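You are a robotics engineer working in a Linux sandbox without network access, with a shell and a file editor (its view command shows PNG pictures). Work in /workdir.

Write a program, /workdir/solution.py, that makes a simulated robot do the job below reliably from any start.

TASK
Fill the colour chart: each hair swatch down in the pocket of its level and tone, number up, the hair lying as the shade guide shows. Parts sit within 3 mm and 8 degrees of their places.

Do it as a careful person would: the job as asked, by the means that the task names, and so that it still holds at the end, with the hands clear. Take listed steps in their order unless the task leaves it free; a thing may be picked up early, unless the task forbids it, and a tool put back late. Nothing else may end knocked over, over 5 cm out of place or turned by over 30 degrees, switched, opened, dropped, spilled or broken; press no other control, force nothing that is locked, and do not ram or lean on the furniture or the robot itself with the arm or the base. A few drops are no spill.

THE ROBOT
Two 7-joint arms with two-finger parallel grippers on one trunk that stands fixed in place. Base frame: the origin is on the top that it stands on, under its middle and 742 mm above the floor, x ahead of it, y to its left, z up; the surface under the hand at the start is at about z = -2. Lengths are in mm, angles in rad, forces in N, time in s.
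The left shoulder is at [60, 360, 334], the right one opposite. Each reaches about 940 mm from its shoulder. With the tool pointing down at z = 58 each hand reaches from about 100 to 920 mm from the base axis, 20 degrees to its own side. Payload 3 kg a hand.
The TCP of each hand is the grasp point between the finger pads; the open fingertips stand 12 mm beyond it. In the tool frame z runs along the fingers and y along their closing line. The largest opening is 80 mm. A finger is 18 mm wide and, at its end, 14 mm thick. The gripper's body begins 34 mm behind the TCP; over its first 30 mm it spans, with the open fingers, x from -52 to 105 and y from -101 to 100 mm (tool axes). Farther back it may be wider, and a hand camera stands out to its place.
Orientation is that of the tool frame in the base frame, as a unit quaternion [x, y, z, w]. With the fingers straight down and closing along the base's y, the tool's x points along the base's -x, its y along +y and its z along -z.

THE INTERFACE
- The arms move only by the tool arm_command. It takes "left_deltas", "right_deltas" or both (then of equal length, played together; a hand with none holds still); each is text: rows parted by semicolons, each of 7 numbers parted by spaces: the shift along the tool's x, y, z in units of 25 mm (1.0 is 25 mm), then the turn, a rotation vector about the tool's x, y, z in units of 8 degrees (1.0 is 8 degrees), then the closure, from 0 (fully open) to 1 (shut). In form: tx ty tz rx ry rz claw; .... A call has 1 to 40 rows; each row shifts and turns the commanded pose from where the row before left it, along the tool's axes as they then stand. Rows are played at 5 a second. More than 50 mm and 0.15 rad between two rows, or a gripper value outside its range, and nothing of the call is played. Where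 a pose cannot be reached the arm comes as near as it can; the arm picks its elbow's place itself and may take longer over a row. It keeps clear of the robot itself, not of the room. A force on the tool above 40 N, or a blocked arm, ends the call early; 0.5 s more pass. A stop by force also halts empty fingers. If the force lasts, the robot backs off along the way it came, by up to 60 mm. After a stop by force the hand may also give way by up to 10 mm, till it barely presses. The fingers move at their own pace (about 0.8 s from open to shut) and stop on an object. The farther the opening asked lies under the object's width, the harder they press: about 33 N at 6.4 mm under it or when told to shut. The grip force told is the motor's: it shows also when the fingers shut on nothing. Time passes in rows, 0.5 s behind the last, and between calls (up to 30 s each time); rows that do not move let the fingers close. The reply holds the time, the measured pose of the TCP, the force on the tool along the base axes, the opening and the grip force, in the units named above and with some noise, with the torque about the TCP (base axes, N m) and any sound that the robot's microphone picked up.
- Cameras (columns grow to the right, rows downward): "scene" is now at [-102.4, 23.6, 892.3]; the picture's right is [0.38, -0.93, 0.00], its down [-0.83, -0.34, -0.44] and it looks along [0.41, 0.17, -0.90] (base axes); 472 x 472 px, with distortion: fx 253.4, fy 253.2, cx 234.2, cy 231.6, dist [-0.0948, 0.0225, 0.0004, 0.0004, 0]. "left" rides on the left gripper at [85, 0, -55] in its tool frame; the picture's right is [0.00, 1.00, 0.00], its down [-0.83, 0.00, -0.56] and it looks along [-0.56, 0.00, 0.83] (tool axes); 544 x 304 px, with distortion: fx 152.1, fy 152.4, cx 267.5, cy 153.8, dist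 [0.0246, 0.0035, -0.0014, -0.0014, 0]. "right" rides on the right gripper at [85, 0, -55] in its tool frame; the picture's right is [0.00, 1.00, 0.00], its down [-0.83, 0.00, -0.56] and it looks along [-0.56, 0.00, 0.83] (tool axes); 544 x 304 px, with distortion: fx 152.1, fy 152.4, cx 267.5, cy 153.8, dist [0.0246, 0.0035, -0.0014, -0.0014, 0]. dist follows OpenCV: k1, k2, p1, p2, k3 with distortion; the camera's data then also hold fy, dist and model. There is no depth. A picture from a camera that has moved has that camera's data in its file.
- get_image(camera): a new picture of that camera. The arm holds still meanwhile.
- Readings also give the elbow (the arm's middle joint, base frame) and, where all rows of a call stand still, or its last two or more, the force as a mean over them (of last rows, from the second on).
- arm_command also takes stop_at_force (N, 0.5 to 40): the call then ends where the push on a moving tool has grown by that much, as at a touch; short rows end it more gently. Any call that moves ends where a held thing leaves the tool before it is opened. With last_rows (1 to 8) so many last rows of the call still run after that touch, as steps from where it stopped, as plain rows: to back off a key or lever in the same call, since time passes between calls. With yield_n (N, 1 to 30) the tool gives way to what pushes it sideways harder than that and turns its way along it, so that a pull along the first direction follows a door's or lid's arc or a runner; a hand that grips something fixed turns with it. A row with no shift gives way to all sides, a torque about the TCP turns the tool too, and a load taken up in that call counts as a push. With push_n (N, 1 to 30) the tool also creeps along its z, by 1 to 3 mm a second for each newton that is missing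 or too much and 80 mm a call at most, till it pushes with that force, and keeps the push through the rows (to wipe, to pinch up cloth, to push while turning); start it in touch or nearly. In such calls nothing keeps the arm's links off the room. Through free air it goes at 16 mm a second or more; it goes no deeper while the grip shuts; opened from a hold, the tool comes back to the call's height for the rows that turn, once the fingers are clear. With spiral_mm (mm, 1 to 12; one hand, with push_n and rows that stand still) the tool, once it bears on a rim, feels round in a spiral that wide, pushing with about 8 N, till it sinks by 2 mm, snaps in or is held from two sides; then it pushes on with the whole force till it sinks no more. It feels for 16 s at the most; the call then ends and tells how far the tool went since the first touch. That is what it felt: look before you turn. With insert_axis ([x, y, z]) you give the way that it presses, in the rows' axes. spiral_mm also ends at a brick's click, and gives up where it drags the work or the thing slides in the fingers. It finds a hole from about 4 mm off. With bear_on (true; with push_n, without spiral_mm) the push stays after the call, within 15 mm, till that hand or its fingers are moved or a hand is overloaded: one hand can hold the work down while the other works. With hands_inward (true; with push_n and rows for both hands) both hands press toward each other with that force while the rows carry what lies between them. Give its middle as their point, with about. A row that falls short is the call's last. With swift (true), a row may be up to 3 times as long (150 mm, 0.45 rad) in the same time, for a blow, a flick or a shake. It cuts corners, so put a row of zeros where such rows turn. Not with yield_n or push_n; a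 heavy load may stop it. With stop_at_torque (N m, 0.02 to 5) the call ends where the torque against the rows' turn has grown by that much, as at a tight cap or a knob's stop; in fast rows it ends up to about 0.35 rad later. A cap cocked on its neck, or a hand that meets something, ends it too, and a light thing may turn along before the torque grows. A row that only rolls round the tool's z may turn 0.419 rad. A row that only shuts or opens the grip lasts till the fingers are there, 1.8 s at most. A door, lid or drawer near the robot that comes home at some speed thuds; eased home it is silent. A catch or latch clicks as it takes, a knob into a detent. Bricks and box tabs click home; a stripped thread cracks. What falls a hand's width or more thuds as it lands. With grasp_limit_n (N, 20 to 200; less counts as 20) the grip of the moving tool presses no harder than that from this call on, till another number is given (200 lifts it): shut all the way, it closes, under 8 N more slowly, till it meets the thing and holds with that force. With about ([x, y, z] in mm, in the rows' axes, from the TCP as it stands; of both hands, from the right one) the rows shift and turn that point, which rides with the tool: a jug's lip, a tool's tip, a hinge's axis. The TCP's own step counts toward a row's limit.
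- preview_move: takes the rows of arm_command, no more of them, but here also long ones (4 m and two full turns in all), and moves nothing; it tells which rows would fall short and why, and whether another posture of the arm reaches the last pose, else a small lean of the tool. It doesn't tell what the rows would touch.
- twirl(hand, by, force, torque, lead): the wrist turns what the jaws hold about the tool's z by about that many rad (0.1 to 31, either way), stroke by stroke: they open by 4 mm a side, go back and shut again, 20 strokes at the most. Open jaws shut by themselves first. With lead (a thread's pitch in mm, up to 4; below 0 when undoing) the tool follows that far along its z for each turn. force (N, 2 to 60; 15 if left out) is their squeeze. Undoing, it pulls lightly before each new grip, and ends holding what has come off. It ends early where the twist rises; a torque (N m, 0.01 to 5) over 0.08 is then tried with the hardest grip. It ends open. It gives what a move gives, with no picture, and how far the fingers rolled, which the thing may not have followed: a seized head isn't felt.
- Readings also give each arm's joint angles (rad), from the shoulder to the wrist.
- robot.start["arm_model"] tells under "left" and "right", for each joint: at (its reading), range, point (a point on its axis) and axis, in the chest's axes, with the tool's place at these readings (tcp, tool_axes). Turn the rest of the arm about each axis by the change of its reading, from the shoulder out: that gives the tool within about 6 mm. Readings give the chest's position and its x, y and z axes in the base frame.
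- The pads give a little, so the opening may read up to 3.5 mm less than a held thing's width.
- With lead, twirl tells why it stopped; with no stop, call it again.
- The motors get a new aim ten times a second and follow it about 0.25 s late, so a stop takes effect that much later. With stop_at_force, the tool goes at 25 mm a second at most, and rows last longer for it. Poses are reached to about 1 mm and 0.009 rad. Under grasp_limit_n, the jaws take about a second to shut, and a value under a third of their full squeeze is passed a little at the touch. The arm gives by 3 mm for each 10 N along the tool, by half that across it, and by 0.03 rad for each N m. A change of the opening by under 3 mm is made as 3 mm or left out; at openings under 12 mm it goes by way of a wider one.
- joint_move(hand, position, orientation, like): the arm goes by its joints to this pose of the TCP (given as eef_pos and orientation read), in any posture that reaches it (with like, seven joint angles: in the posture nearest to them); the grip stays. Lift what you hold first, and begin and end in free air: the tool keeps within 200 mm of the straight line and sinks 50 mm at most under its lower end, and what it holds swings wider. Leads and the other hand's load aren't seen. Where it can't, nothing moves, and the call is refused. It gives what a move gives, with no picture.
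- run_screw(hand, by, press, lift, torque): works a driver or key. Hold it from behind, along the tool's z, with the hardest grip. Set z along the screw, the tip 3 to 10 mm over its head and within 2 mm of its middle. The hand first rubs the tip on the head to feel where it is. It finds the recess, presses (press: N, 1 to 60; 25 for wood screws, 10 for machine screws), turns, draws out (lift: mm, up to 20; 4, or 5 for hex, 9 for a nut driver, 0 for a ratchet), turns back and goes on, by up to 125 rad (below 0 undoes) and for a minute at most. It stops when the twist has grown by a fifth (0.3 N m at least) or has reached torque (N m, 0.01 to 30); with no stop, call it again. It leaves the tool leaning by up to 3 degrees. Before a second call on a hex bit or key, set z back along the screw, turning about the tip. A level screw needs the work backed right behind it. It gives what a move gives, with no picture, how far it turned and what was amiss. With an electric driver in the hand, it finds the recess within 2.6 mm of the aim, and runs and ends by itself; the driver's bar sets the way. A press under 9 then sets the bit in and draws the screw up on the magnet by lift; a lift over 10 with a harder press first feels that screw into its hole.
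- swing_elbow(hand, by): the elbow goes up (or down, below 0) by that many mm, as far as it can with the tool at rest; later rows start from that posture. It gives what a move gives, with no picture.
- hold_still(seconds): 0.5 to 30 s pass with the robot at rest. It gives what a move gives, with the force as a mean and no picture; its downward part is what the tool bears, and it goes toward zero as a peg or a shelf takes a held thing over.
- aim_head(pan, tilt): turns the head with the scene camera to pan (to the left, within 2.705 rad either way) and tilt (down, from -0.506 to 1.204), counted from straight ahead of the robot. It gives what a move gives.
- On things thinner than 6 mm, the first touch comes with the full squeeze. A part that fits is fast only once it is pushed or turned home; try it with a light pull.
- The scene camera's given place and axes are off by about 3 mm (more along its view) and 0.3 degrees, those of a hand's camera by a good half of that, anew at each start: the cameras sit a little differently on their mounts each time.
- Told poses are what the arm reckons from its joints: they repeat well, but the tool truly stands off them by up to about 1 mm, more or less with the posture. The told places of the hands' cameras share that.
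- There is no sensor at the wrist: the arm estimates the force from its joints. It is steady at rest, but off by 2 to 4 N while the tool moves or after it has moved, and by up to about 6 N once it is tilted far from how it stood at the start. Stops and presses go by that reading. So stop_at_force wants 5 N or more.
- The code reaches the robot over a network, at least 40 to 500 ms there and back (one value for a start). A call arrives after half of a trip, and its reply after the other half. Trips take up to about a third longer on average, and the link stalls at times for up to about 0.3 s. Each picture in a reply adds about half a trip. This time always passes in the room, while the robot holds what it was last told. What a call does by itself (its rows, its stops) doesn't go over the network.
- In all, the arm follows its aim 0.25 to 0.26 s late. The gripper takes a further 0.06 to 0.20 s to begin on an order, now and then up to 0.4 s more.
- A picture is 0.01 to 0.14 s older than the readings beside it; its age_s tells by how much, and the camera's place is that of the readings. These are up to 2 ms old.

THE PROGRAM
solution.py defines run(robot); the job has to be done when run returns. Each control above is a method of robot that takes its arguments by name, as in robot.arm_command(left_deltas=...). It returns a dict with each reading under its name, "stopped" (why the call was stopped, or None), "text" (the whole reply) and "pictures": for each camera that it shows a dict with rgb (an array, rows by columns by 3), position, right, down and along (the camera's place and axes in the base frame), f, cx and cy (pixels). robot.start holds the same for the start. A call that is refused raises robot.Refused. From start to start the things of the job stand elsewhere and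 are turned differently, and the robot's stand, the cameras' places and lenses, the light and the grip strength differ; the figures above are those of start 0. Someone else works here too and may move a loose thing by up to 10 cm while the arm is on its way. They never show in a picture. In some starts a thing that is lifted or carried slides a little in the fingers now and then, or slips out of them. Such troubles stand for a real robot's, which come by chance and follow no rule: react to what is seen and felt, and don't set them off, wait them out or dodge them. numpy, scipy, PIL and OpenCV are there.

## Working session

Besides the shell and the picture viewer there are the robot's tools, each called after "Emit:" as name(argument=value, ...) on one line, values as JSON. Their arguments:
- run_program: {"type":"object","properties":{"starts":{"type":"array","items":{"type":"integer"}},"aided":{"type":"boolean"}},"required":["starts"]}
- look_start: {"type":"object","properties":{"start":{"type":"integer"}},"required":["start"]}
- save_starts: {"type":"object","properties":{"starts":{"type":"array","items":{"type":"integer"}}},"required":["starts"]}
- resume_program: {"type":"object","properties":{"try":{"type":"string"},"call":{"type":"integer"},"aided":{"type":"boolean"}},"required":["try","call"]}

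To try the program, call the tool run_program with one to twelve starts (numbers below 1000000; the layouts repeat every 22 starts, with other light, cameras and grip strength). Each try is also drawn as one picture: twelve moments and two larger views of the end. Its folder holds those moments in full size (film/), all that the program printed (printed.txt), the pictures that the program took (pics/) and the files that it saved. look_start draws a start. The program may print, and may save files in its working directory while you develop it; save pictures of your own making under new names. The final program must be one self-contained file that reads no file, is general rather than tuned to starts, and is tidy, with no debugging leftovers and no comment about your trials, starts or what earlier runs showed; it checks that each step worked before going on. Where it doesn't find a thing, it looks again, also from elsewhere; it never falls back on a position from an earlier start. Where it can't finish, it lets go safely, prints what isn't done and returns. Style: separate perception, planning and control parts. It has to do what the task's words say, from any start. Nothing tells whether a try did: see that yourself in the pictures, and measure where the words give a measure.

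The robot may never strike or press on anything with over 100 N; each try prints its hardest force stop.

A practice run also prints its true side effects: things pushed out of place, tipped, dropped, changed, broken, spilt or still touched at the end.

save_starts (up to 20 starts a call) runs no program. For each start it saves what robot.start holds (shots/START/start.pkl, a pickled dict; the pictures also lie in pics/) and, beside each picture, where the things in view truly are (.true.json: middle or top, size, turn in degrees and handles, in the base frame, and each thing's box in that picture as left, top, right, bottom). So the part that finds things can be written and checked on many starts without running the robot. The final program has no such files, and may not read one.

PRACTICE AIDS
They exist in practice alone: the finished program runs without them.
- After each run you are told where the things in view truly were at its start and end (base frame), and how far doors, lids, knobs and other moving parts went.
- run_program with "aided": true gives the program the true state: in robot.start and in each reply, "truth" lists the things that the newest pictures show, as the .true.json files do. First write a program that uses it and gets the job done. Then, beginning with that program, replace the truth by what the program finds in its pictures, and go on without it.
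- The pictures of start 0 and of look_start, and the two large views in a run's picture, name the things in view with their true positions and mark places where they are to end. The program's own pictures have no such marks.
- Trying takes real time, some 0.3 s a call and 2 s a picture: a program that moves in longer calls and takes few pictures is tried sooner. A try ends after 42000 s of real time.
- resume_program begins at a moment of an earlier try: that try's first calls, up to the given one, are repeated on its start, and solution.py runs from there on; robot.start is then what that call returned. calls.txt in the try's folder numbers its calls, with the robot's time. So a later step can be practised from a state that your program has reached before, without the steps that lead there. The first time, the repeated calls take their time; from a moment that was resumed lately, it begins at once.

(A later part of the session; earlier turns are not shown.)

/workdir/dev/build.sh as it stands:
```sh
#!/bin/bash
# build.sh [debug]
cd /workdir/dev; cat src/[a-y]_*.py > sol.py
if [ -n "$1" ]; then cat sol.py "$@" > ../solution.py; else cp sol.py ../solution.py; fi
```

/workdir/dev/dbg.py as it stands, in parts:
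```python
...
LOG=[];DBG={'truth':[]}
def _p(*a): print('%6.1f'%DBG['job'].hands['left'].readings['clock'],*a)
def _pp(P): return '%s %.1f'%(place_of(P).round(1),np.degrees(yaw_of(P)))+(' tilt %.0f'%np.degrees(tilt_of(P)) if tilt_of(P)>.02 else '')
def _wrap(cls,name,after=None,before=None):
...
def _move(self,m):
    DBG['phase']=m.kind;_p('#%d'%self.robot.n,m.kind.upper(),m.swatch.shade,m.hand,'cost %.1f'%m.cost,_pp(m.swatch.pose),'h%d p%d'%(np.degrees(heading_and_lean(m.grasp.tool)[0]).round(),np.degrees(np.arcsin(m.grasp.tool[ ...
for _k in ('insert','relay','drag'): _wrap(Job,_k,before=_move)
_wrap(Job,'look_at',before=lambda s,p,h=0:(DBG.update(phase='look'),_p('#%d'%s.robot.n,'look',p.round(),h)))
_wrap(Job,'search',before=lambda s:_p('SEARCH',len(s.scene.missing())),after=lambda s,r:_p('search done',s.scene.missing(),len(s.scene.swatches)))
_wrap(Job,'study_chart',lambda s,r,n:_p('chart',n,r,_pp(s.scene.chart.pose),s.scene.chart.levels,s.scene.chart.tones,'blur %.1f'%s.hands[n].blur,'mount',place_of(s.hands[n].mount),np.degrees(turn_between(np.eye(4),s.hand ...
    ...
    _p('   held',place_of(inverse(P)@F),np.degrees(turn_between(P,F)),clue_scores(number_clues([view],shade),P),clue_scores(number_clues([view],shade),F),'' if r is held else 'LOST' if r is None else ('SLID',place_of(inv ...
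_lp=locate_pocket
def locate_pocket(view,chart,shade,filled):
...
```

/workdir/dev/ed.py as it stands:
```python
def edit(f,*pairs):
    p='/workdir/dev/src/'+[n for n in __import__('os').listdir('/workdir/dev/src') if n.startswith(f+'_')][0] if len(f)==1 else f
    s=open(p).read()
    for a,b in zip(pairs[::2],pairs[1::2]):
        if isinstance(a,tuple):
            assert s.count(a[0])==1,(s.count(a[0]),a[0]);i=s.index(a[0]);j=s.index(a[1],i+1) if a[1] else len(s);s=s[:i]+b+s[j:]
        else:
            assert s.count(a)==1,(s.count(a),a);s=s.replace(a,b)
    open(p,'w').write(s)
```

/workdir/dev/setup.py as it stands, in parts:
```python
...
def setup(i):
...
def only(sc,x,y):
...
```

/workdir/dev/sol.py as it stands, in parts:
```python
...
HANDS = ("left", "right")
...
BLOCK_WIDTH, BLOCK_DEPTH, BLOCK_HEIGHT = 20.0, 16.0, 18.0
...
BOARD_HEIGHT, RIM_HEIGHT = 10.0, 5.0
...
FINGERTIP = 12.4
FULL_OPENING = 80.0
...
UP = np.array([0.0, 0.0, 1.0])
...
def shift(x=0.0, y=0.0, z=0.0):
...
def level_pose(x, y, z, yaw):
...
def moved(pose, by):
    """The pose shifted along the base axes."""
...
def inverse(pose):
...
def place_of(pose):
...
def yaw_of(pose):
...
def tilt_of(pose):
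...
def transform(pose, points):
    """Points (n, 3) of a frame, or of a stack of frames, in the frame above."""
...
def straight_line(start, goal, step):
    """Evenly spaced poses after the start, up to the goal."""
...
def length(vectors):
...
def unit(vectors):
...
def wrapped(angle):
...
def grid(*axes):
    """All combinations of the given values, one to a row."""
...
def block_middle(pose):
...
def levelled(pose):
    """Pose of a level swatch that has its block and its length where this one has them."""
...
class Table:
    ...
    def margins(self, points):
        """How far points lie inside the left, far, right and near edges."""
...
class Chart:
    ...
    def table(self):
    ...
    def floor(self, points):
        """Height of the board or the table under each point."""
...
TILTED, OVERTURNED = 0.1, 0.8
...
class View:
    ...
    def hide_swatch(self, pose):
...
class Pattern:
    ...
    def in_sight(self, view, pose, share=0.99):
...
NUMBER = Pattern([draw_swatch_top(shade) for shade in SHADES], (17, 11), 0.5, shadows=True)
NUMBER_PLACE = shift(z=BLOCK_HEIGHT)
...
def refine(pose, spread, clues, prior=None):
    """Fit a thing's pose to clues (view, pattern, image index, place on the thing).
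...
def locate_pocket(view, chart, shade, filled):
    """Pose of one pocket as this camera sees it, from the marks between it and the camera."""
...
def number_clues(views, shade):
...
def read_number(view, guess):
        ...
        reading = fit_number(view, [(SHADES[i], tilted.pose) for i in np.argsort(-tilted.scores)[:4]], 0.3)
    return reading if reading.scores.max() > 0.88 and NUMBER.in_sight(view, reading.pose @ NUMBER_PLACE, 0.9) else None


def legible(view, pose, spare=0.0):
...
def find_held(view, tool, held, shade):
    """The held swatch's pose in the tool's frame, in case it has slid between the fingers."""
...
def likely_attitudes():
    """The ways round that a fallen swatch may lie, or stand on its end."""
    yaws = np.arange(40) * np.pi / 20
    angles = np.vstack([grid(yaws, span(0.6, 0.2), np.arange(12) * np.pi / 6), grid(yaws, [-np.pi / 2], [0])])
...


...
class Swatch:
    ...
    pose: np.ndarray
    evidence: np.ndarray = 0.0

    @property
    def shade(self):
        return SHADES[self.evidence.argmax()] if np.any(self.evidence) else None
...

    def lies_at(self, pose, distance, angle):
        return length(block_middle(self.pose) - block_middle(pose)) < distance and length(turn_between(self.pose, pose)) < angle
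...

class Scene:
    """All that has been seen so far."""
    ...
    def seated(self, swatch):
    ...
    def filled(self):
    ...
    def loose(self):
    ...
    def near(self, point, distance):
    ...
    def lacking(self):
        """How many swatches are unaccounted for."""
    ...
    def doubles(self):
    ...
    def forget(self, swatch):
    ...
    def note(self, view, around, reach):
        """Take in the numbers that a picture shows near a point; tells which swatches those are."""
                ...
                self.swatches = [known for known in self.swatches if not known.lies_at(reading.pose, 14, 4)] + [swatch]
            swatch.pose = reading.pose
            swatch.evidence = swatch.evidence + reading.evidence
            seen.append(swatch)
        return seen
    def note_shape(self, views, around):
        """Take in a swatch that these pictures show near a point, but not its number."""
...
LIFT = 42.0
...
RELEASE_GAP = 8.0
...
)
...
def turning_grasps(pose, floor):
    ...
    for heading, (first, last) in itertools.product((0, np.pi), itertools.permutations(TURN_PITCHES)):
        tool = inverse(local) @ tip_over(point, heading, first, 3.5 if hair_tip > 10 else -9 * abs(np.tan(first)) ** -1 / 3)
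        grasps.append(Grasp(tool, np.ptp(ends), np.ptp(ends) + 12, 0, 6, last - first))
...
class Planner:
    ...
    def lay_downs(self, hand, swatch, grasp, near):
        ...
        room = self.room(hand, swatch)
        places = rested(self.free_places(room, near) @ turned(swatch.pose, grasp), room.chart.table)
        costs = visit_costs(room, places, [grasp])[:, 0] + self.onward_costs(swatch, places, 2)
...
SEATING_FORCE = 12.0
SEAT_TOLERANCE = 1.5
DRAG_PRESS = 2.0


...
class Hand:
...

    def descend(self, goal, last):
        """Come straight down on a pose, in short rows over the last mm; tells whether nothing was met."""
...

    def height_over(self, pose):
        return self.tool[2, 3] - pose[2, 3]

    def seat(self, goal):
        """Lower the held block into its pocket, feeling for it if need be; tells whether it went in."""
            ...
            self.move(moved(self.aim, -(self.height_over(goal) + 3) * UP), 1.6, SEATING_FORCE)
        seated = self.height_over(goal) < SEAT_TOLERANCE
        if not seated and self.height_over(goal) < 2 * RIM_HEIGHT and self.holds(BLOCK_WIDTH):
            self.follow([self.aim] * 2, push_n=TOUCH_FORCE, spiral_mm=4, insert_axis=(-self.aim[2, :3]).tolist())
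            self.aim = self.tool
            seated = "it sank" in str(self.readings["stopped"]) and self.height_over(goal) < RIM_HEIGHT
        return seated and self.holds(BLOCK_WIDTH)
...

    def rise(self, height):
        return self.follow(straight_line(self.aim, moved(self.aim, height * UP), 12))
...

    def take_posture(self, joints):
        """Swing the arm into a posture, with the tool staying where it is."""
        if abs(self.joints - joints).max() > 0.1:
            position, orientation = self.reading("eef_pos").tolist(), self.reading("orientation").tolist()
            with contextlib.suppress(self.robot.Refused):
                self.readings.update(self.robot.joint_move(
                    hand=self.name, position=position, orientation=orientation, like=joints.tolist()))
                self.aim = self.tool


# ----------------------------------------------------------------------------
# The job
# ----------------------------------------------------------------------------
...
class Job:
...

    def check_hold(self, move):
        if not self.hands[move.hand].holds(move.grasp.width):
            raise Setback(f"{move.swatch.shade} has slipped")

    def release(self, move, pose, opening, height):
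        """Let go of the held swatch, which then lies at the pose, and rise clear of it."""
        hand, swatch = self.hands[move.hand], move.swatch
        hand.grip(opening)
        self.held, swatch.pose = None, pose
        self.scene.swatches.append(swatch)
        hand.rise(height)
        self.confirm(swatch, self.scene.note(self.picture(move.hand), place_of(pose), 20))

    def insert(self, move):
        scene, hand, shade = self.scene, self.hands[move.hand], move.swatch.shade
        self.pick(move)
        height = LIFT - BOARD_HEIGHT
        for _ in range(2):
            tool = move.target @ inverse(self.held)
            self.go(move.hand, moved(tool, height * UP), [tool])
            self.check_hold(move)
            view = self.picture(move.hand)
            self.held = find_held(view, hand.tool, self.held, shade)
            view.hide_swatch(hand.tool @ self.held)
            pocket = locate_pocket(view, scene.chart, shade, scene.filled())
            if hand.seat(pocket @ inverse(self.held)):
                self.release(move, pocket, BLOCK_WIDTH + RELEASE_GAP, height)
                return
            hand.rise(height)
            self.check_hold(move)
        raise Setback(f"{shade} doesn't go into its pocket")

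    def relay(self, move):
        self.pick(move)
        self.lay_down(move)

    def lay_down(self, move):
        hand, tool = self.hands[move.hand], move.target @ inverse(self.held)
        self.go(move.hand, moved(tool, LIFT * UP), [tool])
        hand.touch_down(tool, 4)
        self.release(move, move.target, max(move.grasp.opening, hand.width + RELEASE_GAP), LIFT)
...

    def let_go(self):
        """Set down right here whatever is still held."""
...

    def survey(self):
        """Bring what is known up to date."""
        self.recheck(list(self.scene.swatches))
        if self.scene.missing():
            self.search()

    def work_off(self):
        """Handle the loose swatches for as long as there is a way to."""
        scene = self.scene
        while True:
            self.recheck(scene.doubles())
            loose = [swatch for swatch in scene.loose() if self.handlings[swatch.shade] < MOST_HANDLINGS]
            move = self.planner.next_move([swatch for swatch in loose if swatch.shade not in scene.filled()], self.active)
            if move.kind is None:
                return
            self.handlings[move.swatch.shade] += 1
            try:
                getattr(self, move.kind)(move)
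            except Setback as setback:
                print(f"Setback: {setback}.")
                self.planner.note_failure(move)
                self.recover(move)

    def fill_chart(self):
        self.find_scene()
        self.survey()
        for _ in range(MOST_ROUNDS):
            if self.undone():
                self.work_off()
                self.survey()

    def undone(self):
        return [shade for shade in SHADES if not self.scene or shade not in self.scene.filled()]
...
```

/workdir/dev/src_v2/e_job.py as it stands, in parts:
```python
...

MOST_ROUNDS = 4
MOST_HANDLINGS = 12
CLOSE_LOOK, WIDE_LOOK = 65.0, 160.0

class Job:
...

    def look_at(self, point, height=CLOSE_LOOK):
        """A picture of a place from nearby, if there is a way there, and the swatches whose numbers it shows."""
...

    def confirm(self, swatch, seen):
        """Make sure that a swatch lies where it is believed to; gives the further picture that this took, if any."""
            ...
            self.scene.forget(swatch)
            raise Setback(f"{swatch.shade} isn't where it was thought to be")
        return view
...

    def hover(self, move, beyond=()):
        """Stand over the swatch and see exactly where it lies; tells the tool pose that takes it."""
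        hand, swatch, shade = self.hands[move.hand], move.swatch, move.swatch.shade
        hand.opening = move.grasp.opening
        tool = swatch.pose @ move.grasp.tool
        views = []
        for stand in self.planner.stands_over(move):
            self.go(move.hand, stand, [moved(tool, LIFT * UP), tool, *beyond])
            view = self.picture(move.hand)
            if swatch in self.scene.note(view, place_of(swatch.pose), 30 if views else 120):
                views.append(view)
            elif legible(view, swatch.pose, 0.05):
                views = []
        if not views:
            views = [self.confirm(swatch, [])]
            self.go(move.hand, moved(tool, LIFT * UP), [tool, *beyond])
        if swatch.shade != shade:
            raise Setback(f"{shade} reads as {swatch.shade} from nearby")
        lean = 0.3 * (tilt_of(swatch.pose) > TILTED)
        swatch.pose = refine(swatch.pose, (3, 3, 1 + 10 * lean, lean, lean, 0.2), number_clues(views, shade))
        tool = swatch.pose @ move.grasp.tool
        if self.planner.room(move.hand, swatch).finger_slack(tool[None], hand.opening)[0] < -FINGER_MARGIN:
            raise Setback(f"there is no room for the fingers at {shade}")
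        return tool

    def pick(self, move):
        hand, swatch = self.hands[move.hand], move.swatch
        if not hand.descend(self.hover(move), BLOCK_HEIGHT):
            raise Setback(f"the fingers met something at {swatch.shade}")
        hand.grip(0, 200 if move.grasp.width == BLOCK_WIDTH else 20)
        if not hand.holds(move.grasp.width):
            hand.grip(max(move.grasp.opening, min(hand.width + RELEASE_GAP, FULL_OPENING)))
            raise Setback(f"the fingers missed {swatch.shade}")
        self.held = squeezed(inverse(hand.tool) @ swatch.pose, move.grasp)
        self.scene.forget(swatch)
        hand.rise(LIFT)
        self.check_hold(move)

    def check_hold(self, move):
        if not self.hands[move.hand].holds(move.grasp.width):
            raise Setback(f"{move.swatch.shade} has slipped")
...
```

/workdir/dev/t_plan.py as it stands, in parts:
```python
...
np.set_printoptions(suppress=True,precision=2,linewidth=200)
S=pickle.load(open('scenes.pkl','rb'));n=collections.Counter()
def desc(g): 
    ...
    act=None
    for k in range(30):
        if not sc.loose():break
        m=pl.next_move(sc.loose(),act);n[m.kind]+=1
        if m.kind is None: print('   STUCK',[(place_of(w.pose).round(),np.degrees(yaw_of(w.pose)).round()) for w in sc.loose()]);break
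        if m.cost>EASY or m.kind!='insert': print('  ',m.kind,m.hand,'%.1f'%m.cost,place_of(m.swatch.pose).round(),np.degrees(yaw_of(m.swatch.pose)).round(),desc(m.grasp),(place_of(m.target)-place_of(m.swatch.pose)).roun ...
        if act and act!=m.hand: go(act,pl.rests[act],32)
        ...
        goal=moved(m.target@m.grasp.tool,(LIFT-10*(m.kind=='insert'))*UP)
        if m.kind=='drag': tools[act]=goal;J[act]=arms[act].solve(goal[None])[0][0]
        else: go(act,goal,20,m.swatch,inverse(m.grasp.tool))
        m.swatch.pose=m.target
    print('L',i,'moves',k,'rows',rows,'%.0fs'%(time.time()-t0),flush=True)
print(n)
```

```bash
cd /workdir/dev; cat > /tmp/e3.py <<'EOF'
import sys; sys.path.insert(0,'/workdir/dev')
from ed import edit
edit('c','3.5 if hair_tip > 10 else -9 * abs(np.tan(first)) ** -1 / 3)','5)',
'turned(swatch.pose, grasp), room.chart.table)','turned(swatch.pose, grasp), room.chart.table + 3 * (not swatch.level))')
edit('b','''    return reading if reading.scores.max() > 0.88 and NUMBER.in_sight(view, reading.pose @ NUMBER_PLACE, 0.9) else None
''','''    least = 0.92 if tilt_of(reading.pose) > TILTED else 0.88
    return reading if reading.scores.max() > least and legible(view, reading.pose, -0.03) else None
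''',
'''    evidence: np.ndarray = 0.0

''','''    evidence: np.ndarray = 0.0
    sharpness: float = 0.0

''',
'''    def lies_at(self''','''    def take_in(self, view, reading):
        """Add a reading; a fainter one than before changes the pose only where it clearly disagrees with it."""
        known, seen = (place_of(pose @ NUMBER_PLACE) for pose in (self.pose, reading.pose))
        aside = length(np.cross(seen - known, unit(place_of(view.pose) - known)))
        if reading.sharpness > 0.85 * self.sharpness or aside > 2.5 or not self.lies_at(reading.pose, 8, 0.15):
            self.pose, self.sharpness = reading.pose, reading.sharpness
        self.evidence = self.evidence + reading.evidence

    def lies_at(self''',
'''            swatch.pose = reading.pose
            swatch.evidence = swatch.evidence + reading.evidence
''','''            swatch.take_in(view, reading)
''')
edit('d','DRAG_PRESS = 2.0\n','POSTURE_STEP = 0.3\n',
('    def descend(','    def height_over('),'''    def descend(self, goal, last, step=2.0):
        """Come straight down on a pose, in short rows over the last mm; tells whether nothing was met."""
        above = moved(goal, last * UP)
        return self.follow(np.vstack([straight_line(self.aim, above, 5), straight_line(above, goal, step)]), stop_at_force=TOUCH_FORCE)

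    def reach_down(self, goal):
        """Come down beside a swatch; tells whether the fingers got there."""
        return self.descend(goal, BLOCK_HEIGHT) or self.height_over(goal) < 3

    def touch_down(self, goal, doubt):
        """Come down until something bears the tool, which is to be within the doubt of the goal's height."""
        self.descend(moved(goal, -(doubt + 3) * UP), 2 * doubt + 4, 1.5)

''',
'''        seated = self.height_over(goal) < SEAT_TOLERANCE
        if not seated and self.height_over(goal) < 2 * RIM_HEIGHT and self.holds(BLOCK_WIDTH):
''','''        tolerance = SEAT_TOLERANCE
        if tolerance < self.height_over(goal) < 2 * RIM_HEIGHT and self.holds(grasp):
''',
('            seated = "it sank"','    def rise('),'''            if "it sank" in str(self.readings["stopped"]):
                tolerance = RIM_HEIGHT
        return self.height_over(goal) < tolerance and self.holds(grasp)

    def holds(self, grasp):
        return abs(self.width + PAD_GIVE - grasp.width) < grasp.tolerance

''',
'def seat(self, goal):','def seat(self, goal, grasp):',
'SEAT_TOLERANCE = 1.5\n','SEAT_TOLERANCE = 1.5\nPAD_GIVE = 0.8\n',
('    def take_posture(',None),'''    def take_posture(self, joints):
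        """Swing the arm into a posture, in steps so small that the tool stays where it is."""
        position, orientation = self.reading("eef_pos").tolist(), self.reading("orientation").tolist()
        change = abs(self.joints - joints).max()
        if change > 0.1:
            with contextlib.suppress(self.robot.Refused):
                for like in np.linspace(self.joints, joints, int(change / POSTURE_STEP) + 2)[1:].tolist():
                    self.readings.update(self.robot.joint_move(hand=self.name, position=position, orientation=orientation, like=like))
                    self.aim = self.tool


''')
edit('e','MOST_ROUNDS = 4\nMOST_HANDLINGS = 12\n','MOST_ROUNDS = 6\nMOST_HANDLINGS = 16\n',
('    def look_at(','    def confirm('),'''    def look_at(self, point, height=CLOSE_LOOK, earlier=()):
        """A picture of a place from nearby, if there is a way there, and the swatches whose numbers it shows."""
        point = np.r_[point[:2], self.scene.chart.floor([point]) + BLOCK_HEIGHT]
        tools = {name: hand.tool for name, hand in self.hands.items()}
        for name, tool in self.planner.outlooks(point, height, tools, earlier):
            with contextlib.suppress(Setback):
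                self.hands[name].opening = FULL_OPENING
                self.go(name, tool)
                view = self.picture(name)
                return view, self.scene.note(view, point, 170)
        return None, []

    def inspect(self, point):
        """While a swatch is lacking, look at a place from several sides, also for one that doesn't lie number up."""
        views = []
        for _ in range(4):
            if self.scene.lacking():
                views += filter(None, self.look_at(point, CLOSE_LOOK + 10, views)[:1])
        if self.scene.lacking() and len(views) > 2:
            self.scene.note_shape(views, point)

    def recheck(self, swatches):
        """Look at each of these swatches again, and forget those that aren't there."""
        while swatches:
            first, place = swatches[0], block_middle(swatches[0].pose)
            seen = self.look_at(place)[1] if first.shade else []
            if first not in seen:
                self.scene.forget(first)
                self.inspect(place)
            swatches = [swatch for swatch in swatches[1:] if swatch not in seen]

    def follow_up(self, spots, look):
        """While swatches are lacking, look at the spots that no known one explains, the nearest first."""
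        scene = self.scene
        while scene.lacking():
            spots = [spot for spot in spots if not scene.near(spot, 20)]
            if not spots:
                return
            here = place_of(self.hands[self.active].tool if self.active else scene.chart.pose)
            nearest = min(spots, key=lambda spot: length(spot - here))
            look(nearest)
            spots = [spot for spot in spots if length(spot - nearest) > 30]

    def search_near(self, point):
        """Look on the table round a place for lacking swatches; gives the wide picture, if one was taken."""
        view = self.look_at(point, WIDE_LOOK)[0] if self.scene.lacking() else None
        if view:
            whole, partial = ([spot for spot in spots if length(spot - point) < 250] for spots in self.scene.spots(view))
            for look, spots in itertools.product((self.look_at, self.inspect), (whole, partial)):
                self.follow_up(spots, look)
        return view

    def search(self):
        """Look for lacking swatches where something shows from afar, then on the chart, then where little shows."""
        scene = self.scene
        self.park()
        views = [self.picture(name) for name in ("scene", *HANDS)]
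        whole, partial = (sum(spots, []) for spots in zip(*map(scene.spots, views)))
        for spots, look in ((whole, self.look_at), (partial, self.look_at), (whole, self.inspect)):
            self.follow_up(spots, look)
        on_chart = transform(scene.chart.pose, grid((-105, -22, 61), (-140, -66, 8, 82), [0]))
        tried = []
        for point in on_chart:
            if scene.lacking():
                tried.append(scene.least_seen(views, tried))
                views += filter(None, [self.search_near(tried[-1])])
                self.inspect(point)

    def trace(self, swatch, name):
        """See where a swatch that this hand has just moved has come to lie."""
        place = block_middle(swatch.pose)
        swatch.sharpness = 0.0
        if swatch not in self.scene.note(self.picture(name), place, 60):
            self.recheck([swatch])
            self.search_near(place)

''',
'''raise Setback(f"{swatch.shade} isn't where''','''raise Setback(f"{swatch} isn't where''',
('    def hover(','    def check_hold('),'''    def hover(self, move, beyond=()):
        """Stand over the swatch and see exactly where it lies."""
        hand, swatch, shade = self.hands[move.hand], move.swatch, move.swatch.shade
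        hand.opening = move.grasp.opening
        tool = swatch.pose @ move.grasp.tool
        if shade is None:
            self.go(move.hand, moved(tool, LIFT * UP), [tool])
            return
        views = []
        for stand in self.planner.stands_over(move):
            self.go(move.hand, stand, [moved(tool, LIFT * UP), tool, *beyond])
            view = self.picture(move.hand)
            if swatch in self.scene.note(view, place_of(swatch.pose), 30 if views else 120):
                views.append(view)
            elif legible(view, swatch.pose, 0.05):
                views = []
        if not views:
            views = [self.confirm(swatch)]
            hand.opening = move.grasp.opening
            self.go(move.hand, moved(tool, LIFT * UP), [tool, *beyond])
        if swatch.shade != shade:
            raise Setback(f"{swatch} was misread as {shade}")
        lean = 0.0 if swatch.level else 0.3
        swatch.pose = refine(swatch.pose, (3, 3, 1 + 10 * lean, lean, lean, 0.2), number_clues(views, shade))

    def reach_down(self, move):
        hand, swatch = self.hands[move.hand], move.swatch
        tool = swatch.pose @ move.grasp.tool
        if self.planner.room(move.hand, swatch).finger_slack(tool[None], hand.opening)[0] < -FINGER_MARGIN:
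            raise Setback(f"there is no room for the fingers at {swatch}")
        if not hand.reach_down(tool):
            raise Setback(f"the fingers met something at {swatch}")

    def pick(self, move):
        hand, swatch = self.hands[move.hand], move.swatch
        self.reach_down(move)
        hand.grip(0, 20 if move.grasp.turn else 200)
        if not hand.holds(move.grasp):
            hand.grip(max(move.grasp.opening, min(hand.width + RELEASE_GAP, FULL_OPENING)))
            raise Setback(f"the fingers missed {swatch}")
        self.held = squeezed(inverse(hand.tool) @ swatch.pose, move.grasp)
        self.scene.forget(swatch)
        hand.rise(LIFT)
        self.check_hold(move)

''')
EOF
python /tmp/e3.py; grep -n "def confirm" -A12 src/e_job.py
```

```text
192:    def confirm(self, swatch, seen):
193-        """Make sure that a swatch lies where it is believed to; gives the further picture that this took, if any."""
194-        if swatch in seen:
195-            return None
196-        view, seen = self.look_at(place_of(swatch.pose))
197-        if swatch not in seen:
198-            self.scene.forget(swatch)
199-            raise Setback(f"{swatch} isn't where it was thought to be")
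200-        return view
201-
202-    # Handling
203-
204-    def hover(self, move, beyond=()):
```

```bash
cd /workdir/dev; cat > /tmp/e4.py <<'EOF'
import sys; sys.path.insert(0,'/workdir/dev')
from ed import edit
edit('e','                self.hands[name].opening = FULL_OPENING\n','',
('    def confirm(','    def reach_down('),'''    # Handling

    def hover(self, move, beyond=()):
        """Stand over the swatch and see exactly where it lies."""
        hand, swatch, planned = self.hands[move.hand], move.swatch, replace(move.swatch)
        hand.opening = move.grasp.opening
        tool = swatch.pose @ move.grasp.tool
        views = []
        for stand in self.planner.stands_over(move) if swatch.shade else ():
            self.go(move.hand, stand, [moved(tool, LIFT * UP), tool, *beyond])
            view = self.picture(move.hand)
            if swatch in self.scene.note(view, place_of(swatch.pose), 30 if views else 120):
                views.append(view)
            elif legible(view, swatch.pose, 0.05):
                views = []
        if not views:
            views = [self.confirm(swatch)] if swatch.shade else []
            self.go(move.hand, moved(tool, LIFT * UP), [tool, *beyond])
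        if views:
            swatch.pose = locate_swatch(views, swatch)
        change = levelled(swatch.pose) @ inverse(levelled(planned.pose))
        if swatch.shade != planned.shade or swatch.level < planned.level or not planned.lies_at(change @ planned.pose, 7, 0.15):
            raise Setback(f"{swatch} isn't as it was thought to be")
        swatch.pose = change @ planned.pose

    def confirm(self, swatch):
        """A picture that shows the swatch where it is believed to lie."""
        view, seen = self.look_at(place_of(swatch.pose))
        if swatch not in seen:
            self.scene.forget(swatch)
            raise Setback(f"{swatch} isn't where it was thought to be")
        return view

''',
('    def check_hold(','    def let_go('),'''    def check_hold(self, move):
        if not self.hands[move.hand].holds(move.grasp):
            raise Setback(f"{move.swatch} has slipped")

    def release(self, move, pose, opening, height):
        """Let go of the held swatch, which is then to lie at the pose, rise clear of it and look."""
        hand, swatch = self.hands[move.hand], move.swatch
        hand.grip(opening)
        self.held, swatch.pose = None, pose
        self.scene.swatches.append(swatch)
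        hand.rise(height)
        self.trace(swatch, move.hand)

    def insert(self, move):
        scene, hand, shade = self.scene, self.hands[move.hand], move.swatch.shade
        self.hover(move)
        if scene.seated(move.swatch):
            return
        self.pick(move)
        height = LIFT - BOARD_HEIGHT
        for _ in range(2):
            tool = move.target @ inverse(self.held)
            self.go(move.hand, moved(tool, height * UP), [tool])
            self.check_hold(move)
            view = self.picture(move.hand)
            self.held = find_held(view, hand.tool, self.held, shade)
            view.hide_swatch(hand.tool @ self.held)
            pocket = locate_pocket(view, scene.chart, shade, scene.filled())
            if hand.seat(pocket @ inverse(self.held), move.grasp):
                self.release(move, pocket, BLOCK_WIDTH + RELEASE_GAP, height)
                break
            hand.rise(height)
            self.check_hold(move)
        if shade not in scene.filled():
            raise Setback(f"{move.swatch} didn't go into its pocket")

    def relay(self, move):
        self.hover(move)
        self.pick(move)
        self.lay_down(move)

    def lay_down(self, move):
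        hand, tool = self.hands[move.hand], move.target @ inverse(self.held)
        self.go(move.hand, moved(tool, LIFT * UP), [tool])
        hand.touch_down(tool, 4 if move.swatch.level else 10)
        self.release(move, move.target, max(move.grasp.opening, hand.width + RELEASE_GAP), LIFT)

    def push(self, move):
        hand, swatch = self.hands[move.hand], move.swatch
        way = place_of(move.target) - place_of(swatch.pose)
        self.hover(move, [move.target @ move.grasp.tool])
        self.reach_down(move)
        swatch.pose = moved(swatch.pose, hand.push(way))
        hand.rise(LIFT)
        self.trace(swatch, move.hand)
        if swatch.lies_at(moved(move.target, -way), 15, 0.5):
            raise Setback(f"{swatch} couldn't be pushed")

    def recover(self, move):
        """After a setback: get clear, lay down what is still held, and see how things lie where it happened."""
        scene, hand = self.scene, self.hands[move.hand]
        hand.rise(max(0, scene.chart.table + FINGERTIP + LIFT - hand.aim[2, 3]))
        place = block_middle(move.swatch.pose if self.held is None else hand.tool @ self.held)
        if self.held is None or hand.width > 3:
            self.planner.note_failure(move)
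        if self.held is not None:
            self.empty_hand(move, place)
        self.recheck(scene.near(place, 30))
        self.inspect(place)
        self.search_near(place)

    def empty_hand(self, move, place):
        hand = self.hands[move.hand]
        if hand.width > 3:
            for way in self.planner.lay_downs(move.hand, move.swatch, move.grasp, place)[:30:3]:
                with contextlib.suppress(Setback):
                    if self.held is not None and hand.width > 3:
                        self.lay_down(way)
        self.let_go()

''',
('    def survey(','    def undone('),'''    def survey(self):
        """Bring what is known up to date."""
        self.recheck(list(self.scene.swatches))
        if self.scene.lacking():
            self.search()

    def work_off(self):
        """Handle the swatches for as long as there is a way to and none gets lost."""
        scene = self.scene
        lacking = scene.lacking()
        while scene.lacking() <= lacking:
            self.recheck(scene.doubles())
            swatches = [swatch for swatch in scene.swatches if self.handlings[swatch.shade] < MOST_HANDLINGS]
            move = self.planner.next_move(swatches, self.active)
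            if move.kind is None:
                return
            self.handlings[move.swatch.shade] += 1
            try:
                getattr(self, move.kind)(move)
            except Setback as setback:
                print(f"Setback: {setback}.")
                self.recover(move)

    def fill_chart(self):
        self.find_scene()
        self.survey()
        for _ in range(MOST_ROUNDS):
            if self.undone():
                self.work_off()
                self.survey()

''')
EOF
python /tmp/e4.py; ./build.sh dbg.py; python -m pyflakes sol.py 2>&1 | head
```

```text
python3.13: No module named pyflakes
```

```bash
cd /workdir/dev; cat > /tmp/e5.py <<'EOF'
import sys; sys.path.insert(0,'/workdir/dev')
from ed import edit
edit('e',('        place = block_middle(swatch.pose)\n        swatch.sharpness','    # Handling'),'''        expected, swatch.sharpness = swatch.pose, 0.0
        seen = self.scene.note(self.picture(name), block_middle(expected), 30)
        if swatch not in seen or not swatch.lies_at(expected, 2.5, TILTED):
            self.recheck([swatch])
            self.search_near(block_middle(expected))

''',
'''        if swatch.lies_at(moved(move.target, -way), 15, 0.5):''','''        if any(other.lies_at(moved(move.target, -way), 15, 0.3) for other in self.scene.swatches):''')
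edit('d','    def holds(self','''    def push(self, way):
        """Push what lies before the fingers along the table and draw back from it; tells how far that went."""
        start, ahead = place_of(self.tool), RUN_UP * unit(way)
        self.move(moved(self.aim, way + ahead), 4.0)
        self.move(moved(self.aim, -ahead))
        return (place_of(self.tool) - start) * (1, 1, 0)

    def holds(self''')
edit('b','class Scene:','''def locate_swatch(views, swatch):
    """The pose that fits a swatch's number in all of these pictures."""
    lean = 0.0 if swatch.level else 0.3
    return refine(swatch.pose, (3, 3, 1 + 10 * lean, lean, lean, 0.2), number_clues(views, swatch.shade))


class Scene:''')
edit('/workdir/dev/dbg.py',"('insert','relay','drag')","('insert','relay','push')",
"lambda s,p,h=0:(","lambda s,p,h=0,e=():(","'look',p.round(),h)","'look',p.round(),h,len(e) or '')",
"len(s.scene.missing())","s.scene.lacking()","s.scene.missing(),len","s.scene.lacking(),len",
"'' if m.kind=='insert' else _pp(m.target))","'' if m.kind=='insert' else 'op%d turn%d '%(m.grasp.opening,np.degrees(m.grasp.turn))+_pp(m.target))",
"_lp=locate_pocket","""_fs=find_shape
def find_shape(*a):
    r=_fs(*a);_p('   SHAPE',None if r is None else _pp(r));LOG[-1]['notes'].append(('shape',r));return r
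_wrap(Hand,'grip',lambda s,r,o,*a:o or _p('   grip',s.width))
_lp=locate_pocket""")
edit('/workdir/dev/t_plan.py',"if m.kind=='drag': tools","if m.kind=='push': tools",
"        m.swatch.pose=m.target\n","""        m.swatch.pose=m.target
        for _ in range(20*(m.kind=='push')):
            P=m.target@level_pose(*rng.normal(0,6,2)-(0,10),0,rng.normal(0,.5))@shift(y=10)
            if pl.room(act,m.swatch).ground_slack(P[None])[0]>0: m.swatch.pose=P;break
""","S=pickle","rng=np.random.default_rng(0);S=pickle","pl.next_move(sc.loose(),act)","pl.next_move(sc.swatches,act)","range(30)","range(40)","desc(m.grasp),","desc(m.grasp),m.grasp.opening,'z%d'%m.grasp.tool[2,3],")
EOF
python /tmp/e5.py; sed -i 's/DRAG/PUSH/g; s/ drag / push /' rep.sh; ./build.sh dbg.py; export OMP_NUM_THREADS=1; time (python t_plan.py 20 0 9 > /tmp/p1 2>&1 & python t_plan.py 15 14 16 >/tmp/p2 2>&1; wait); cat /tmp/p1 /tmp/p2
```

```text
   push right 5.9 [127. 234.  -3.] 127.0 h150 pitch -24 80.0 z16 [89. 11.  0.] intr [0.]
   push right 3.3 [219. 244.  -3.] 145.0 h-105 pitch 0 80.0 z14 [ 19. -23.   0.] intr [0.]
   push right 7.8 [189. 323.  -3.] 78.0 h120 pitch 35 80.0 z17 [ 28. -86.   0.] intr [0.]
   relay right 3.6 [215. 250.  -3.] 58.0 h-90 pitch 0 32.0 z18 [ 153. -106.    0.] intr [0.]
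   push left 17.2 [497. -31.  -3.] -143.0 h-30 pitch 0 0 z14 [-4. 30.  0.] intr [0.]
   push right 18.1 [497.   6.  -3.] -142.0 h-30 pitch -15 80.0 z16 [ 13. -89.   0.] intr [0.]
   push right 17.4 [510. -78.  -3.] -151.0 h-15 pitch -15 80.0 z16 [-7. 29.  0.] intr [0.]
   push left 14.1 [503. -56.  -3.] -155.0 h-15 pitch 0 0 z14 [-16.  89.   0.] intr [0.]
   push left 16.6 [479.  29.  -3.] -176.0 h0 pitch 0 80.0 z14 [-2. 30.  0.] intr [0.]
   push right 7.9 [483.  62.  -3.] -170.0 h0 pitch -15 80.0 z16 [-16.  89.   0.] intr [0.]
   push right 5.6 [465. 149.  -3.] -159.0 h0 pitch -15 0 z16 [-32.  84.   0.] intr [0.]
   STUCK [(array([ 81., 254.,  -3.]), np.float64(-71.0))]
L 20 moves 26 rows [985] 90s
   relay left 4.2 [117. -80.  -2.] 20.0 h-90 pitch -24 32.0 z21 [145.  77.   0.] intr [0.]
   push left 6.1 [270. 388.  -2.] 174.0 h90 pitch 35 80.0 z17 [60. -6.  0.] intr [0.]
   push left 21.2 [ 76. -15.  -2.] 123.0 h-135 pitch -24 80.0 z16 [19. 88.  0.] intr [10.]
   relay right 5.7 [87. 76. -2.] 131.0 h-90 pitch -24 32.0 z21 [ 83. -66.   0.] intr [0.]
   STUCK [(array([ 55., 216.,  -2.]), np.float64(-127.0))]
L 0 moves 19 rows [734] 54s
   relay left 5.2 [  97. -222.   -1.] 126.0 h-90 pitch -24 32.0 z21 [134.  44.   0.] intr [0.]
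    high carry 98.0
   push left 5.5 [475. -56.  -1.] -8.0 h-165 pitch 0 0 z14 [ 11. -89.   0.] intr [0.]
   push right 6.5 [ 82. 191.  -1.] 173.0 h115 pitch -15 80.0 z16 [ 89. -11.   0.] intr [0.]
   push right 8.8 [195. 320.  -1.] 172.0 h-45 pitch 35 80.0 z17 [72. 54.  0.] intr [0.]
   insert right 4.1 [278. 373.  -1.] -169.0 h90 pitch -24 32.0 z21 [  15. -476.   10.] intr [0.]
   push left 22.2 [ 59. -64.  -1.] -7.0 h160 pitch 35 80.0 z17 [-24. -18.   0.] intr [0.]
   push left 26.2 [ 26. -79.  -1.] 5.0 h145 pitch 35 80.0 z17 [-24. -17.   0.] intr [0.]
   push left 24.1 [  10. -104.   -1.] -14.0 h160 pitch 35 0 z17 [-26. -16.   0.] intr [0.]
   push right 20.6 [ -28. -127.   -1.] 36.0 h-15 pitch 35 0 z17 [ 11. -28.   0.] intr [0.]
    ROUTE False left [  15.52 -112.06   58.32] [368.45 390.75 493.9 ] 2.4s
    ROUTE True right [ 368.45 -391.15  493.9 ] [-40.13 -98.57  58.32] 5.2s
   push right 20.8 [ -20. -154.   -1.] 29.0 h5 pitch 35 80.0 z17 [ 26. -16.   0.] intr [0.]
   push left 20.8 [   8. -160.   -1.] 47.0 h100 pitch 20 80.0 z16 [-25. -16.   0.] intr [0.]
    ROUTE True right [ -47.3  -124.58   58.32] [ 368.45 -391.15  493.9 ] 7.1s
   push right 20.3 [ -29. -189.   -1.] 67.0 h-120 pitch 35 80.0 z17 [48. 36.  0.] intr [0.]
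    ROUTE True right [ 368.45 -391.15  493.9 ] [ -87.52 -238.59   58.32] 2.6s
   push right 14.0 [  26. -158.   -1.] 119.0 h125 pitch 35 80.0 z17 [60. -1.  0.] intr [0.]
    ROUTE False right [ -39.29 -202.89   58.32] [  45.74 -169.4    58.32] 1.8s
   push left 7.0 [  96. -167.   -1.] 145.0 h-90 pitch 0 80.0 z14 [ 74. -51.   0.] intr [0.]
L 9 moves 29 rows [1191] 99s
Counter({'insert': 46, 'push': 24, 'elbow': 19, 'relay': 4, None: 2})
   push right 4.8 [ 527. -266.  -10.] -18.0 h-130 pitch -15 0 z16 [-75.  49.   0.] intr [0.]
   push left 5.0 [ 118. -106.  -10.] 153.0 h35 pitch 20 80.0 z16 [ 33. -50.   0.] intr [0.]
   push left 5.4 [ 252. -368.  -10.] 20.0 h-90 pitch 20 80.0 z16 [56. 21.  0.] intr [0.]
   push right 7.2 [110.  85. -10.] -172.0 h-145 pitch -24 0 z16 [ 56. -22.   0.] intr [0.]
   push left 4.5 [173.  68. -10.] -171.0 h180 pitch 0 0 z14 [-5. 30.  0.] intr [0.]
   push right 3.7 [175. 102. -10.] 153.0 h15 pitch 0 80.0 z14 [ 6. 29.  0.] intr [0.]
   push right 7.6 [  38. -171.  -10.] 124.0 h135 pitch 35 80.0 z17 [ 88. -17.   0.] intr [0.]
   push left 8.1 [527.  73. -10.] 20.0 h165 pitch 0 80.0 z14 [-8. 90.  0.] intr [0.]
   push left 18.0 [542. -34. -10.] -2.0 h-15 pitch 20 80.0 z16 [ -9. -29.   0.] intr [0.]
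   push left 17.5 [542. -63. -10.] -23.0 h-165 pitch 0 80.0 z14 [ -4. -30.   0.] intr [0.]
   push left 8.5 [530. -93. -10.] -17.0 h-165 pitch 0 0 z14 [ -3. -90.   0.] intr [0.]
   push left 4.9 [ 522. -182.  -10.] -22.0 h175 pitch -15 80.0 z16 [-70. -56.   0.] intr [0.]
   push right 22.3 [170. 358. -10.] 112.0 h30 pitch 35 80.0 z17 [-18. -24.   0.] intr [0.]
   push right 23.5 [156. 327. -10.] 134.0 h10 pitch 35 80.0 z17 [-26. -15.   0.] intr [0.]
   STUCK [(array([136., 321., -10.]), np.float64(178.0))]
L 15 moves 29 rows [1048] 144s
   relay left 3.2 [137. -79.  -9.] 58.0 h-90 pitch -12 32.0 z20 [59. 82.  0.] intr [0.]
   push right 3.9 [288. 374.  -9.] 121.0 h150 pitch -15 80.0 z16 [30.  1.  0.] intr [0.]
   push right 7.2 [451.  26.  -9.] -8.0 h150 pitch 0 80.0 z14 [-55. -71.   0.] intr [0.]
   push right 7.6 [108. 100.  -9.] -126.0 h-165 pitch -15 80.0 z16 [ 84. -32.   0.] intr [0.]
   push left 10.3 [485.  69.  -9.] 127.0 h30 pitch -15 0 z16 [35. 83.  0.] intr [0.]
   push right 7.4 [527. 144.  -9.] 146.0 h0 pitch 0 0 z14 [51. 74.  0.] intr [0.]
   push left 6.0 [584. 211.  -9.] 158.0 h0 pitch -15 0 z16 [34. 84.  0.] intr [0.]
   push left 4.3 [614. 304.  -9.] 139.0 h-35 pitch 0 80.0 z14 [-59.  11.   0.] intr [0.]
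   push left 23.5 [ 17. -98.  -9.] 114.0 h-175 pitch -24 80.0 z16 [18. 24.  0.] intr [0.]
   push left 31.3 [ 33. -76.  -9.] 107.0 h-125 pitch -24 80.0 z16 [-21. -22.   0.] intr [0.]
   push left 32.0 [  4. -94.  -9.] 125.0 h25 pitch 35 80.0 z17 [-25. -17.   0.] intr [0.]
    ROUTE False left [   7.8  -118.62   50.32] [368.45 390.85 494.1 ] 4.7s
    ROUTE False right [ 370.  -360.1  494.1] [ -11.82 -125.36   54.23] 6.9s
    ROUTE False right [ -11.82 -125.36   54.23] [255.59 170.22  54.23] 2.2s
L 14 moves 26 rows [793] 91s
   push right 6.0 [140. 220.  -4.] 162.0 h135 pitch -15 0 z16 [80. 41.  0.] intr [0.]
L 16 moves 16 rows [726] 14s
Counter({'insert': 45, 'push': 25, 'elbow': 13, None: 1, 'relay': 1})
real	4m8.860s
user	7m59.488s
sys	0m10.406s
```

```bash
cd /workdir/dev; cat > t_why.py <<'EOF'
from setup import *
L,x,y=map(int,sys.argv[1:4]);sc,pl=setup(L);sw=only(sc,x,y)
print(place_of(sw.pose),np.degrees(yaw_of(sw.pose)),'edge',sc.table.margins(place_of(sw.pose)[None]).T)
for cost,d,lane in pl.lanes(sw):
    out=[]
    for h in HANDS:
        room=pl.room(h,sw);best=-99;n=0
        for op in (0,80.):
            T=tools_for(sw.pose,pushers(d,op))[0];f=room.finger_slack(T,op);q,ok=room.arm.solve(T);b=room.body_slack(T,q)
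            T2=moved(T,LIFT*UP);q2,ok2=room.arm.solve(T2);b2=room.body_slack(T2,q2)
            hs=room.box_slack(T,HAND_BOXES,np.vstack([room.things,room.robot,room.own_foot]),190)-BODY_MARGIN
            m=(f>0)
            out.append('%s%d f%d r%d hand %.0f body %.0f up %.0f|'%(h[0],op,m.sum(),(m&ok).sum(),hs[m&ok].max(initial=-99),b[m&ok].max(initial=-99),np.minimum(b,b2)[m&ok&ok2].max(initial=-99)))
    print('%4d %.1f %d'%(np.degrees(wrapped(d+yaw_of(sw.pose))),cost,len(lane)),*out)
EOF
export OMP_NUM_THREADS=1; python t_why.py 20 81 254 | awk 'NR%2==1'; python t_why.py 0 55 216 | awk 'NR%2==1'
```

```text
[ 80.91 253.51  -3.  ] -71.00000000000001 edge [[326.31 628.42 995.89 257.93]]
 -56 2.3 9 l0 f30 r0 hand -99 body -99 up -99| l80 f60 r0 hand -99 body -99 up -99| r0 f30 r30 hand -51 body -53 up -53| r80 f60 r60 hand -24 body -29 up -31|
 -26 2.4 9 l0 f30 r0 hand -99 body -99 up -99| l80 f60 r0 hand -99 body -99 up -99| r0 f30 r30 hand -37 body -38 up -38| r80 f60 r60 hand -19 body -26 up -27|
   4 3.3 9 l0 f30 r0 hand -99 body -99 up -99| l80 f60 r0 hand -99 body -99 up -99| r0 f30 r30 hand -7 body -26 up -26| r80 f60 r60 hand 7 body -19 up -19|
  33 5.3 9 l0 f30 r0 hand -99 body -99 up -99| l80 f60 r2 hand 14 body 14 up -99| r0 f30 r27 hand 12 body -13 up -21| r80 f60 r54 hand 23 body -8 up -9|
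  63 14.3 9 l0 f30 r0 hand -99 body -99 up -99| l80 f60 r3 hand 10 body 4 up -99| r0 f30 r27 hand 6 body -1 up -1| r80 f60 r52 hand 12 body 1 up 1|
  93 18.1 3 l0 f30 r0 hand -99 body -99 up -99| l80 f60 r0 hand -99 body -99 up -99| r0 f30 r28 hand -27 body -27 up -27| r80 f60 r56 hand -5 body -5 up -5|
 124 18.3 3 l0 f30 r0 hand -99 body -99 up -99| l80 f60 r0 hand -99 body -99 up -99| r0 f30 r30 hand -4 body -19 up -32| r80 f60 r60 hand 10 body -10 up -10|
 154 18.1 3 l0 f30 r0 hand -99 body -99 up -99| l80 f60 r0 hand -99 body -99 up -99| r0 f30 r30 hand -1 body -7 up -7| r80 f60 r60 hand 13 body 13 up 13|
-176 17.6 3 l0 f30 r0 hand -99 body -99 up -99| l80 f60 r0 hand -99 body -99 up -99| r0 f30 r30 hand -12 body -12 up -12| r80 f60 r58 hand 3 body 3 up 3|
-146 16.9 3 l0 f30 r0 hand -99 body -99 up -99| l80 f60 r0 hand -99 body -99 up -99| r0 f30 r25 hand -33 body -33 up -33| r80 f60 r51 hand -13 body -13 up -13|
-116 15.6 9 l0 f30 r0 hand -99 body -99 up -99| l80 f60 r0 hand -99 body -99 up -99| r0 f30 r23 hand -54 body -54 up -54| r80 f60 r50 hand -24 body -24 up -24|
 -86 9.6 9 l0 f30 r0 hand -99 body -99 up -99| l80 f60 r0 hand -99 body -99 up -99| r0 f30 r28 hand -61 body -61 up -61| r80 f60 r56 hand -52 body -53 up -53|
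[ 54.97 215.96  -2.  ] -127.00000000000001 edge [[816.21 699.52 477.97 178.53]]
-112 15.0 6 l0 f30 r0 hand -99 body -99 up -99| l80 f60 r0 hand -99 body -99 up -99| r0 f30 r23 hand -31 body -31 up -31| r80 f60 r52 hand -7 body -17 up -17|
 -82 14.0 6 l0 f30 r0 hand -99 body -99 up -99| l80 f60 r0 hand -99 body -99 up -99| r0 f30 r28 hand -49 body -50 up -50| r80 f60 r57 hand -22 body -46 up -46|
 -52 4.1 9 l0 f30 r0 hand -99 body -99 up -99| l80 f60 r0 hand -99 body -99 up -99| r0 f30 r30 hand -26 body -36 up -36| r80 f60 r60 hand -15 body -31 up -38|
 -22 6.8 9 l0 f30 r0 hand -99 body -99 up -99| l80 f60 r0 hand -99 body -99 up -99| r0 f30 r30 hand 3 body -18 up -29| r80 f60 r60 hand 15 body -19 up -25|
   7 8.3 9 l0 f30 r0 hand -99 body -99 up -99| l80 f60 r2 hand 16 body 13 up -99| r0 f30 r29 hand 13 body -16 up -25| r80 f60 r59 hand 26 body -13 up -16|
  37 11.2 9 l0 f30 r0 hand -99 body -99 up -99| l80 f60 r7 hand 16 body -4 up -99| r0 f30 r27 hand 16 body -22 up -25| r80 f60 r54 hand 22 body -9 up -10|
  68 16.9 3 l0 f30 r0 hand -99 body -99 up -99| l80 f60 r14 hand 0 body 0 up -99| r0 f30 r27 hand 14 body -16 up -16| r80 f60 r52 hand 18 body 0 up 0|
  97 17.3 3 l0 f30 r0 hand -99 body -99 up -99| l80 f60 r18 hand 27 body 14 up -17| r0 f30 r28 hand 8 body -15 up -16| r80 f60 r57 hand 27 body 14 up 14|
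 127 17.5 3 l0 f30 r1 hand 14 body -19 up -99| l80 f60 r11 hand 16 body 9 up -9| r0 f30 r30 hand 17 body -13 up -14| r80 f60 r60 hand 28 body 9 up 9|
 157 17.3 3 l0 f30 r0 hand -99 body -99 up -99| l80 f45 r3 hand 16 body 4 up -99| r0 f30 r29 hand 14 body -7 up -19| r80 f45 r43 hand 20 body 7 up 7|
-172 16.7 3 l0 f30 r0 hand -99 body -99 up -99| l80 f50 r0 hand -99 body -99 up -99| r0 f30 r29 hand 5 body 1 up 1| r80 f50 r48 hand 12 body 6 up 6|
-142 11.8 9 l0 f30 r0 hand -99 body -99 up -99| l80 f60 r0 hand -99 body -99 up -99| r0 f30 r26 hand -16 body -16 up -16| r80 f60 r51 hand 8 body -12 up -12|
```

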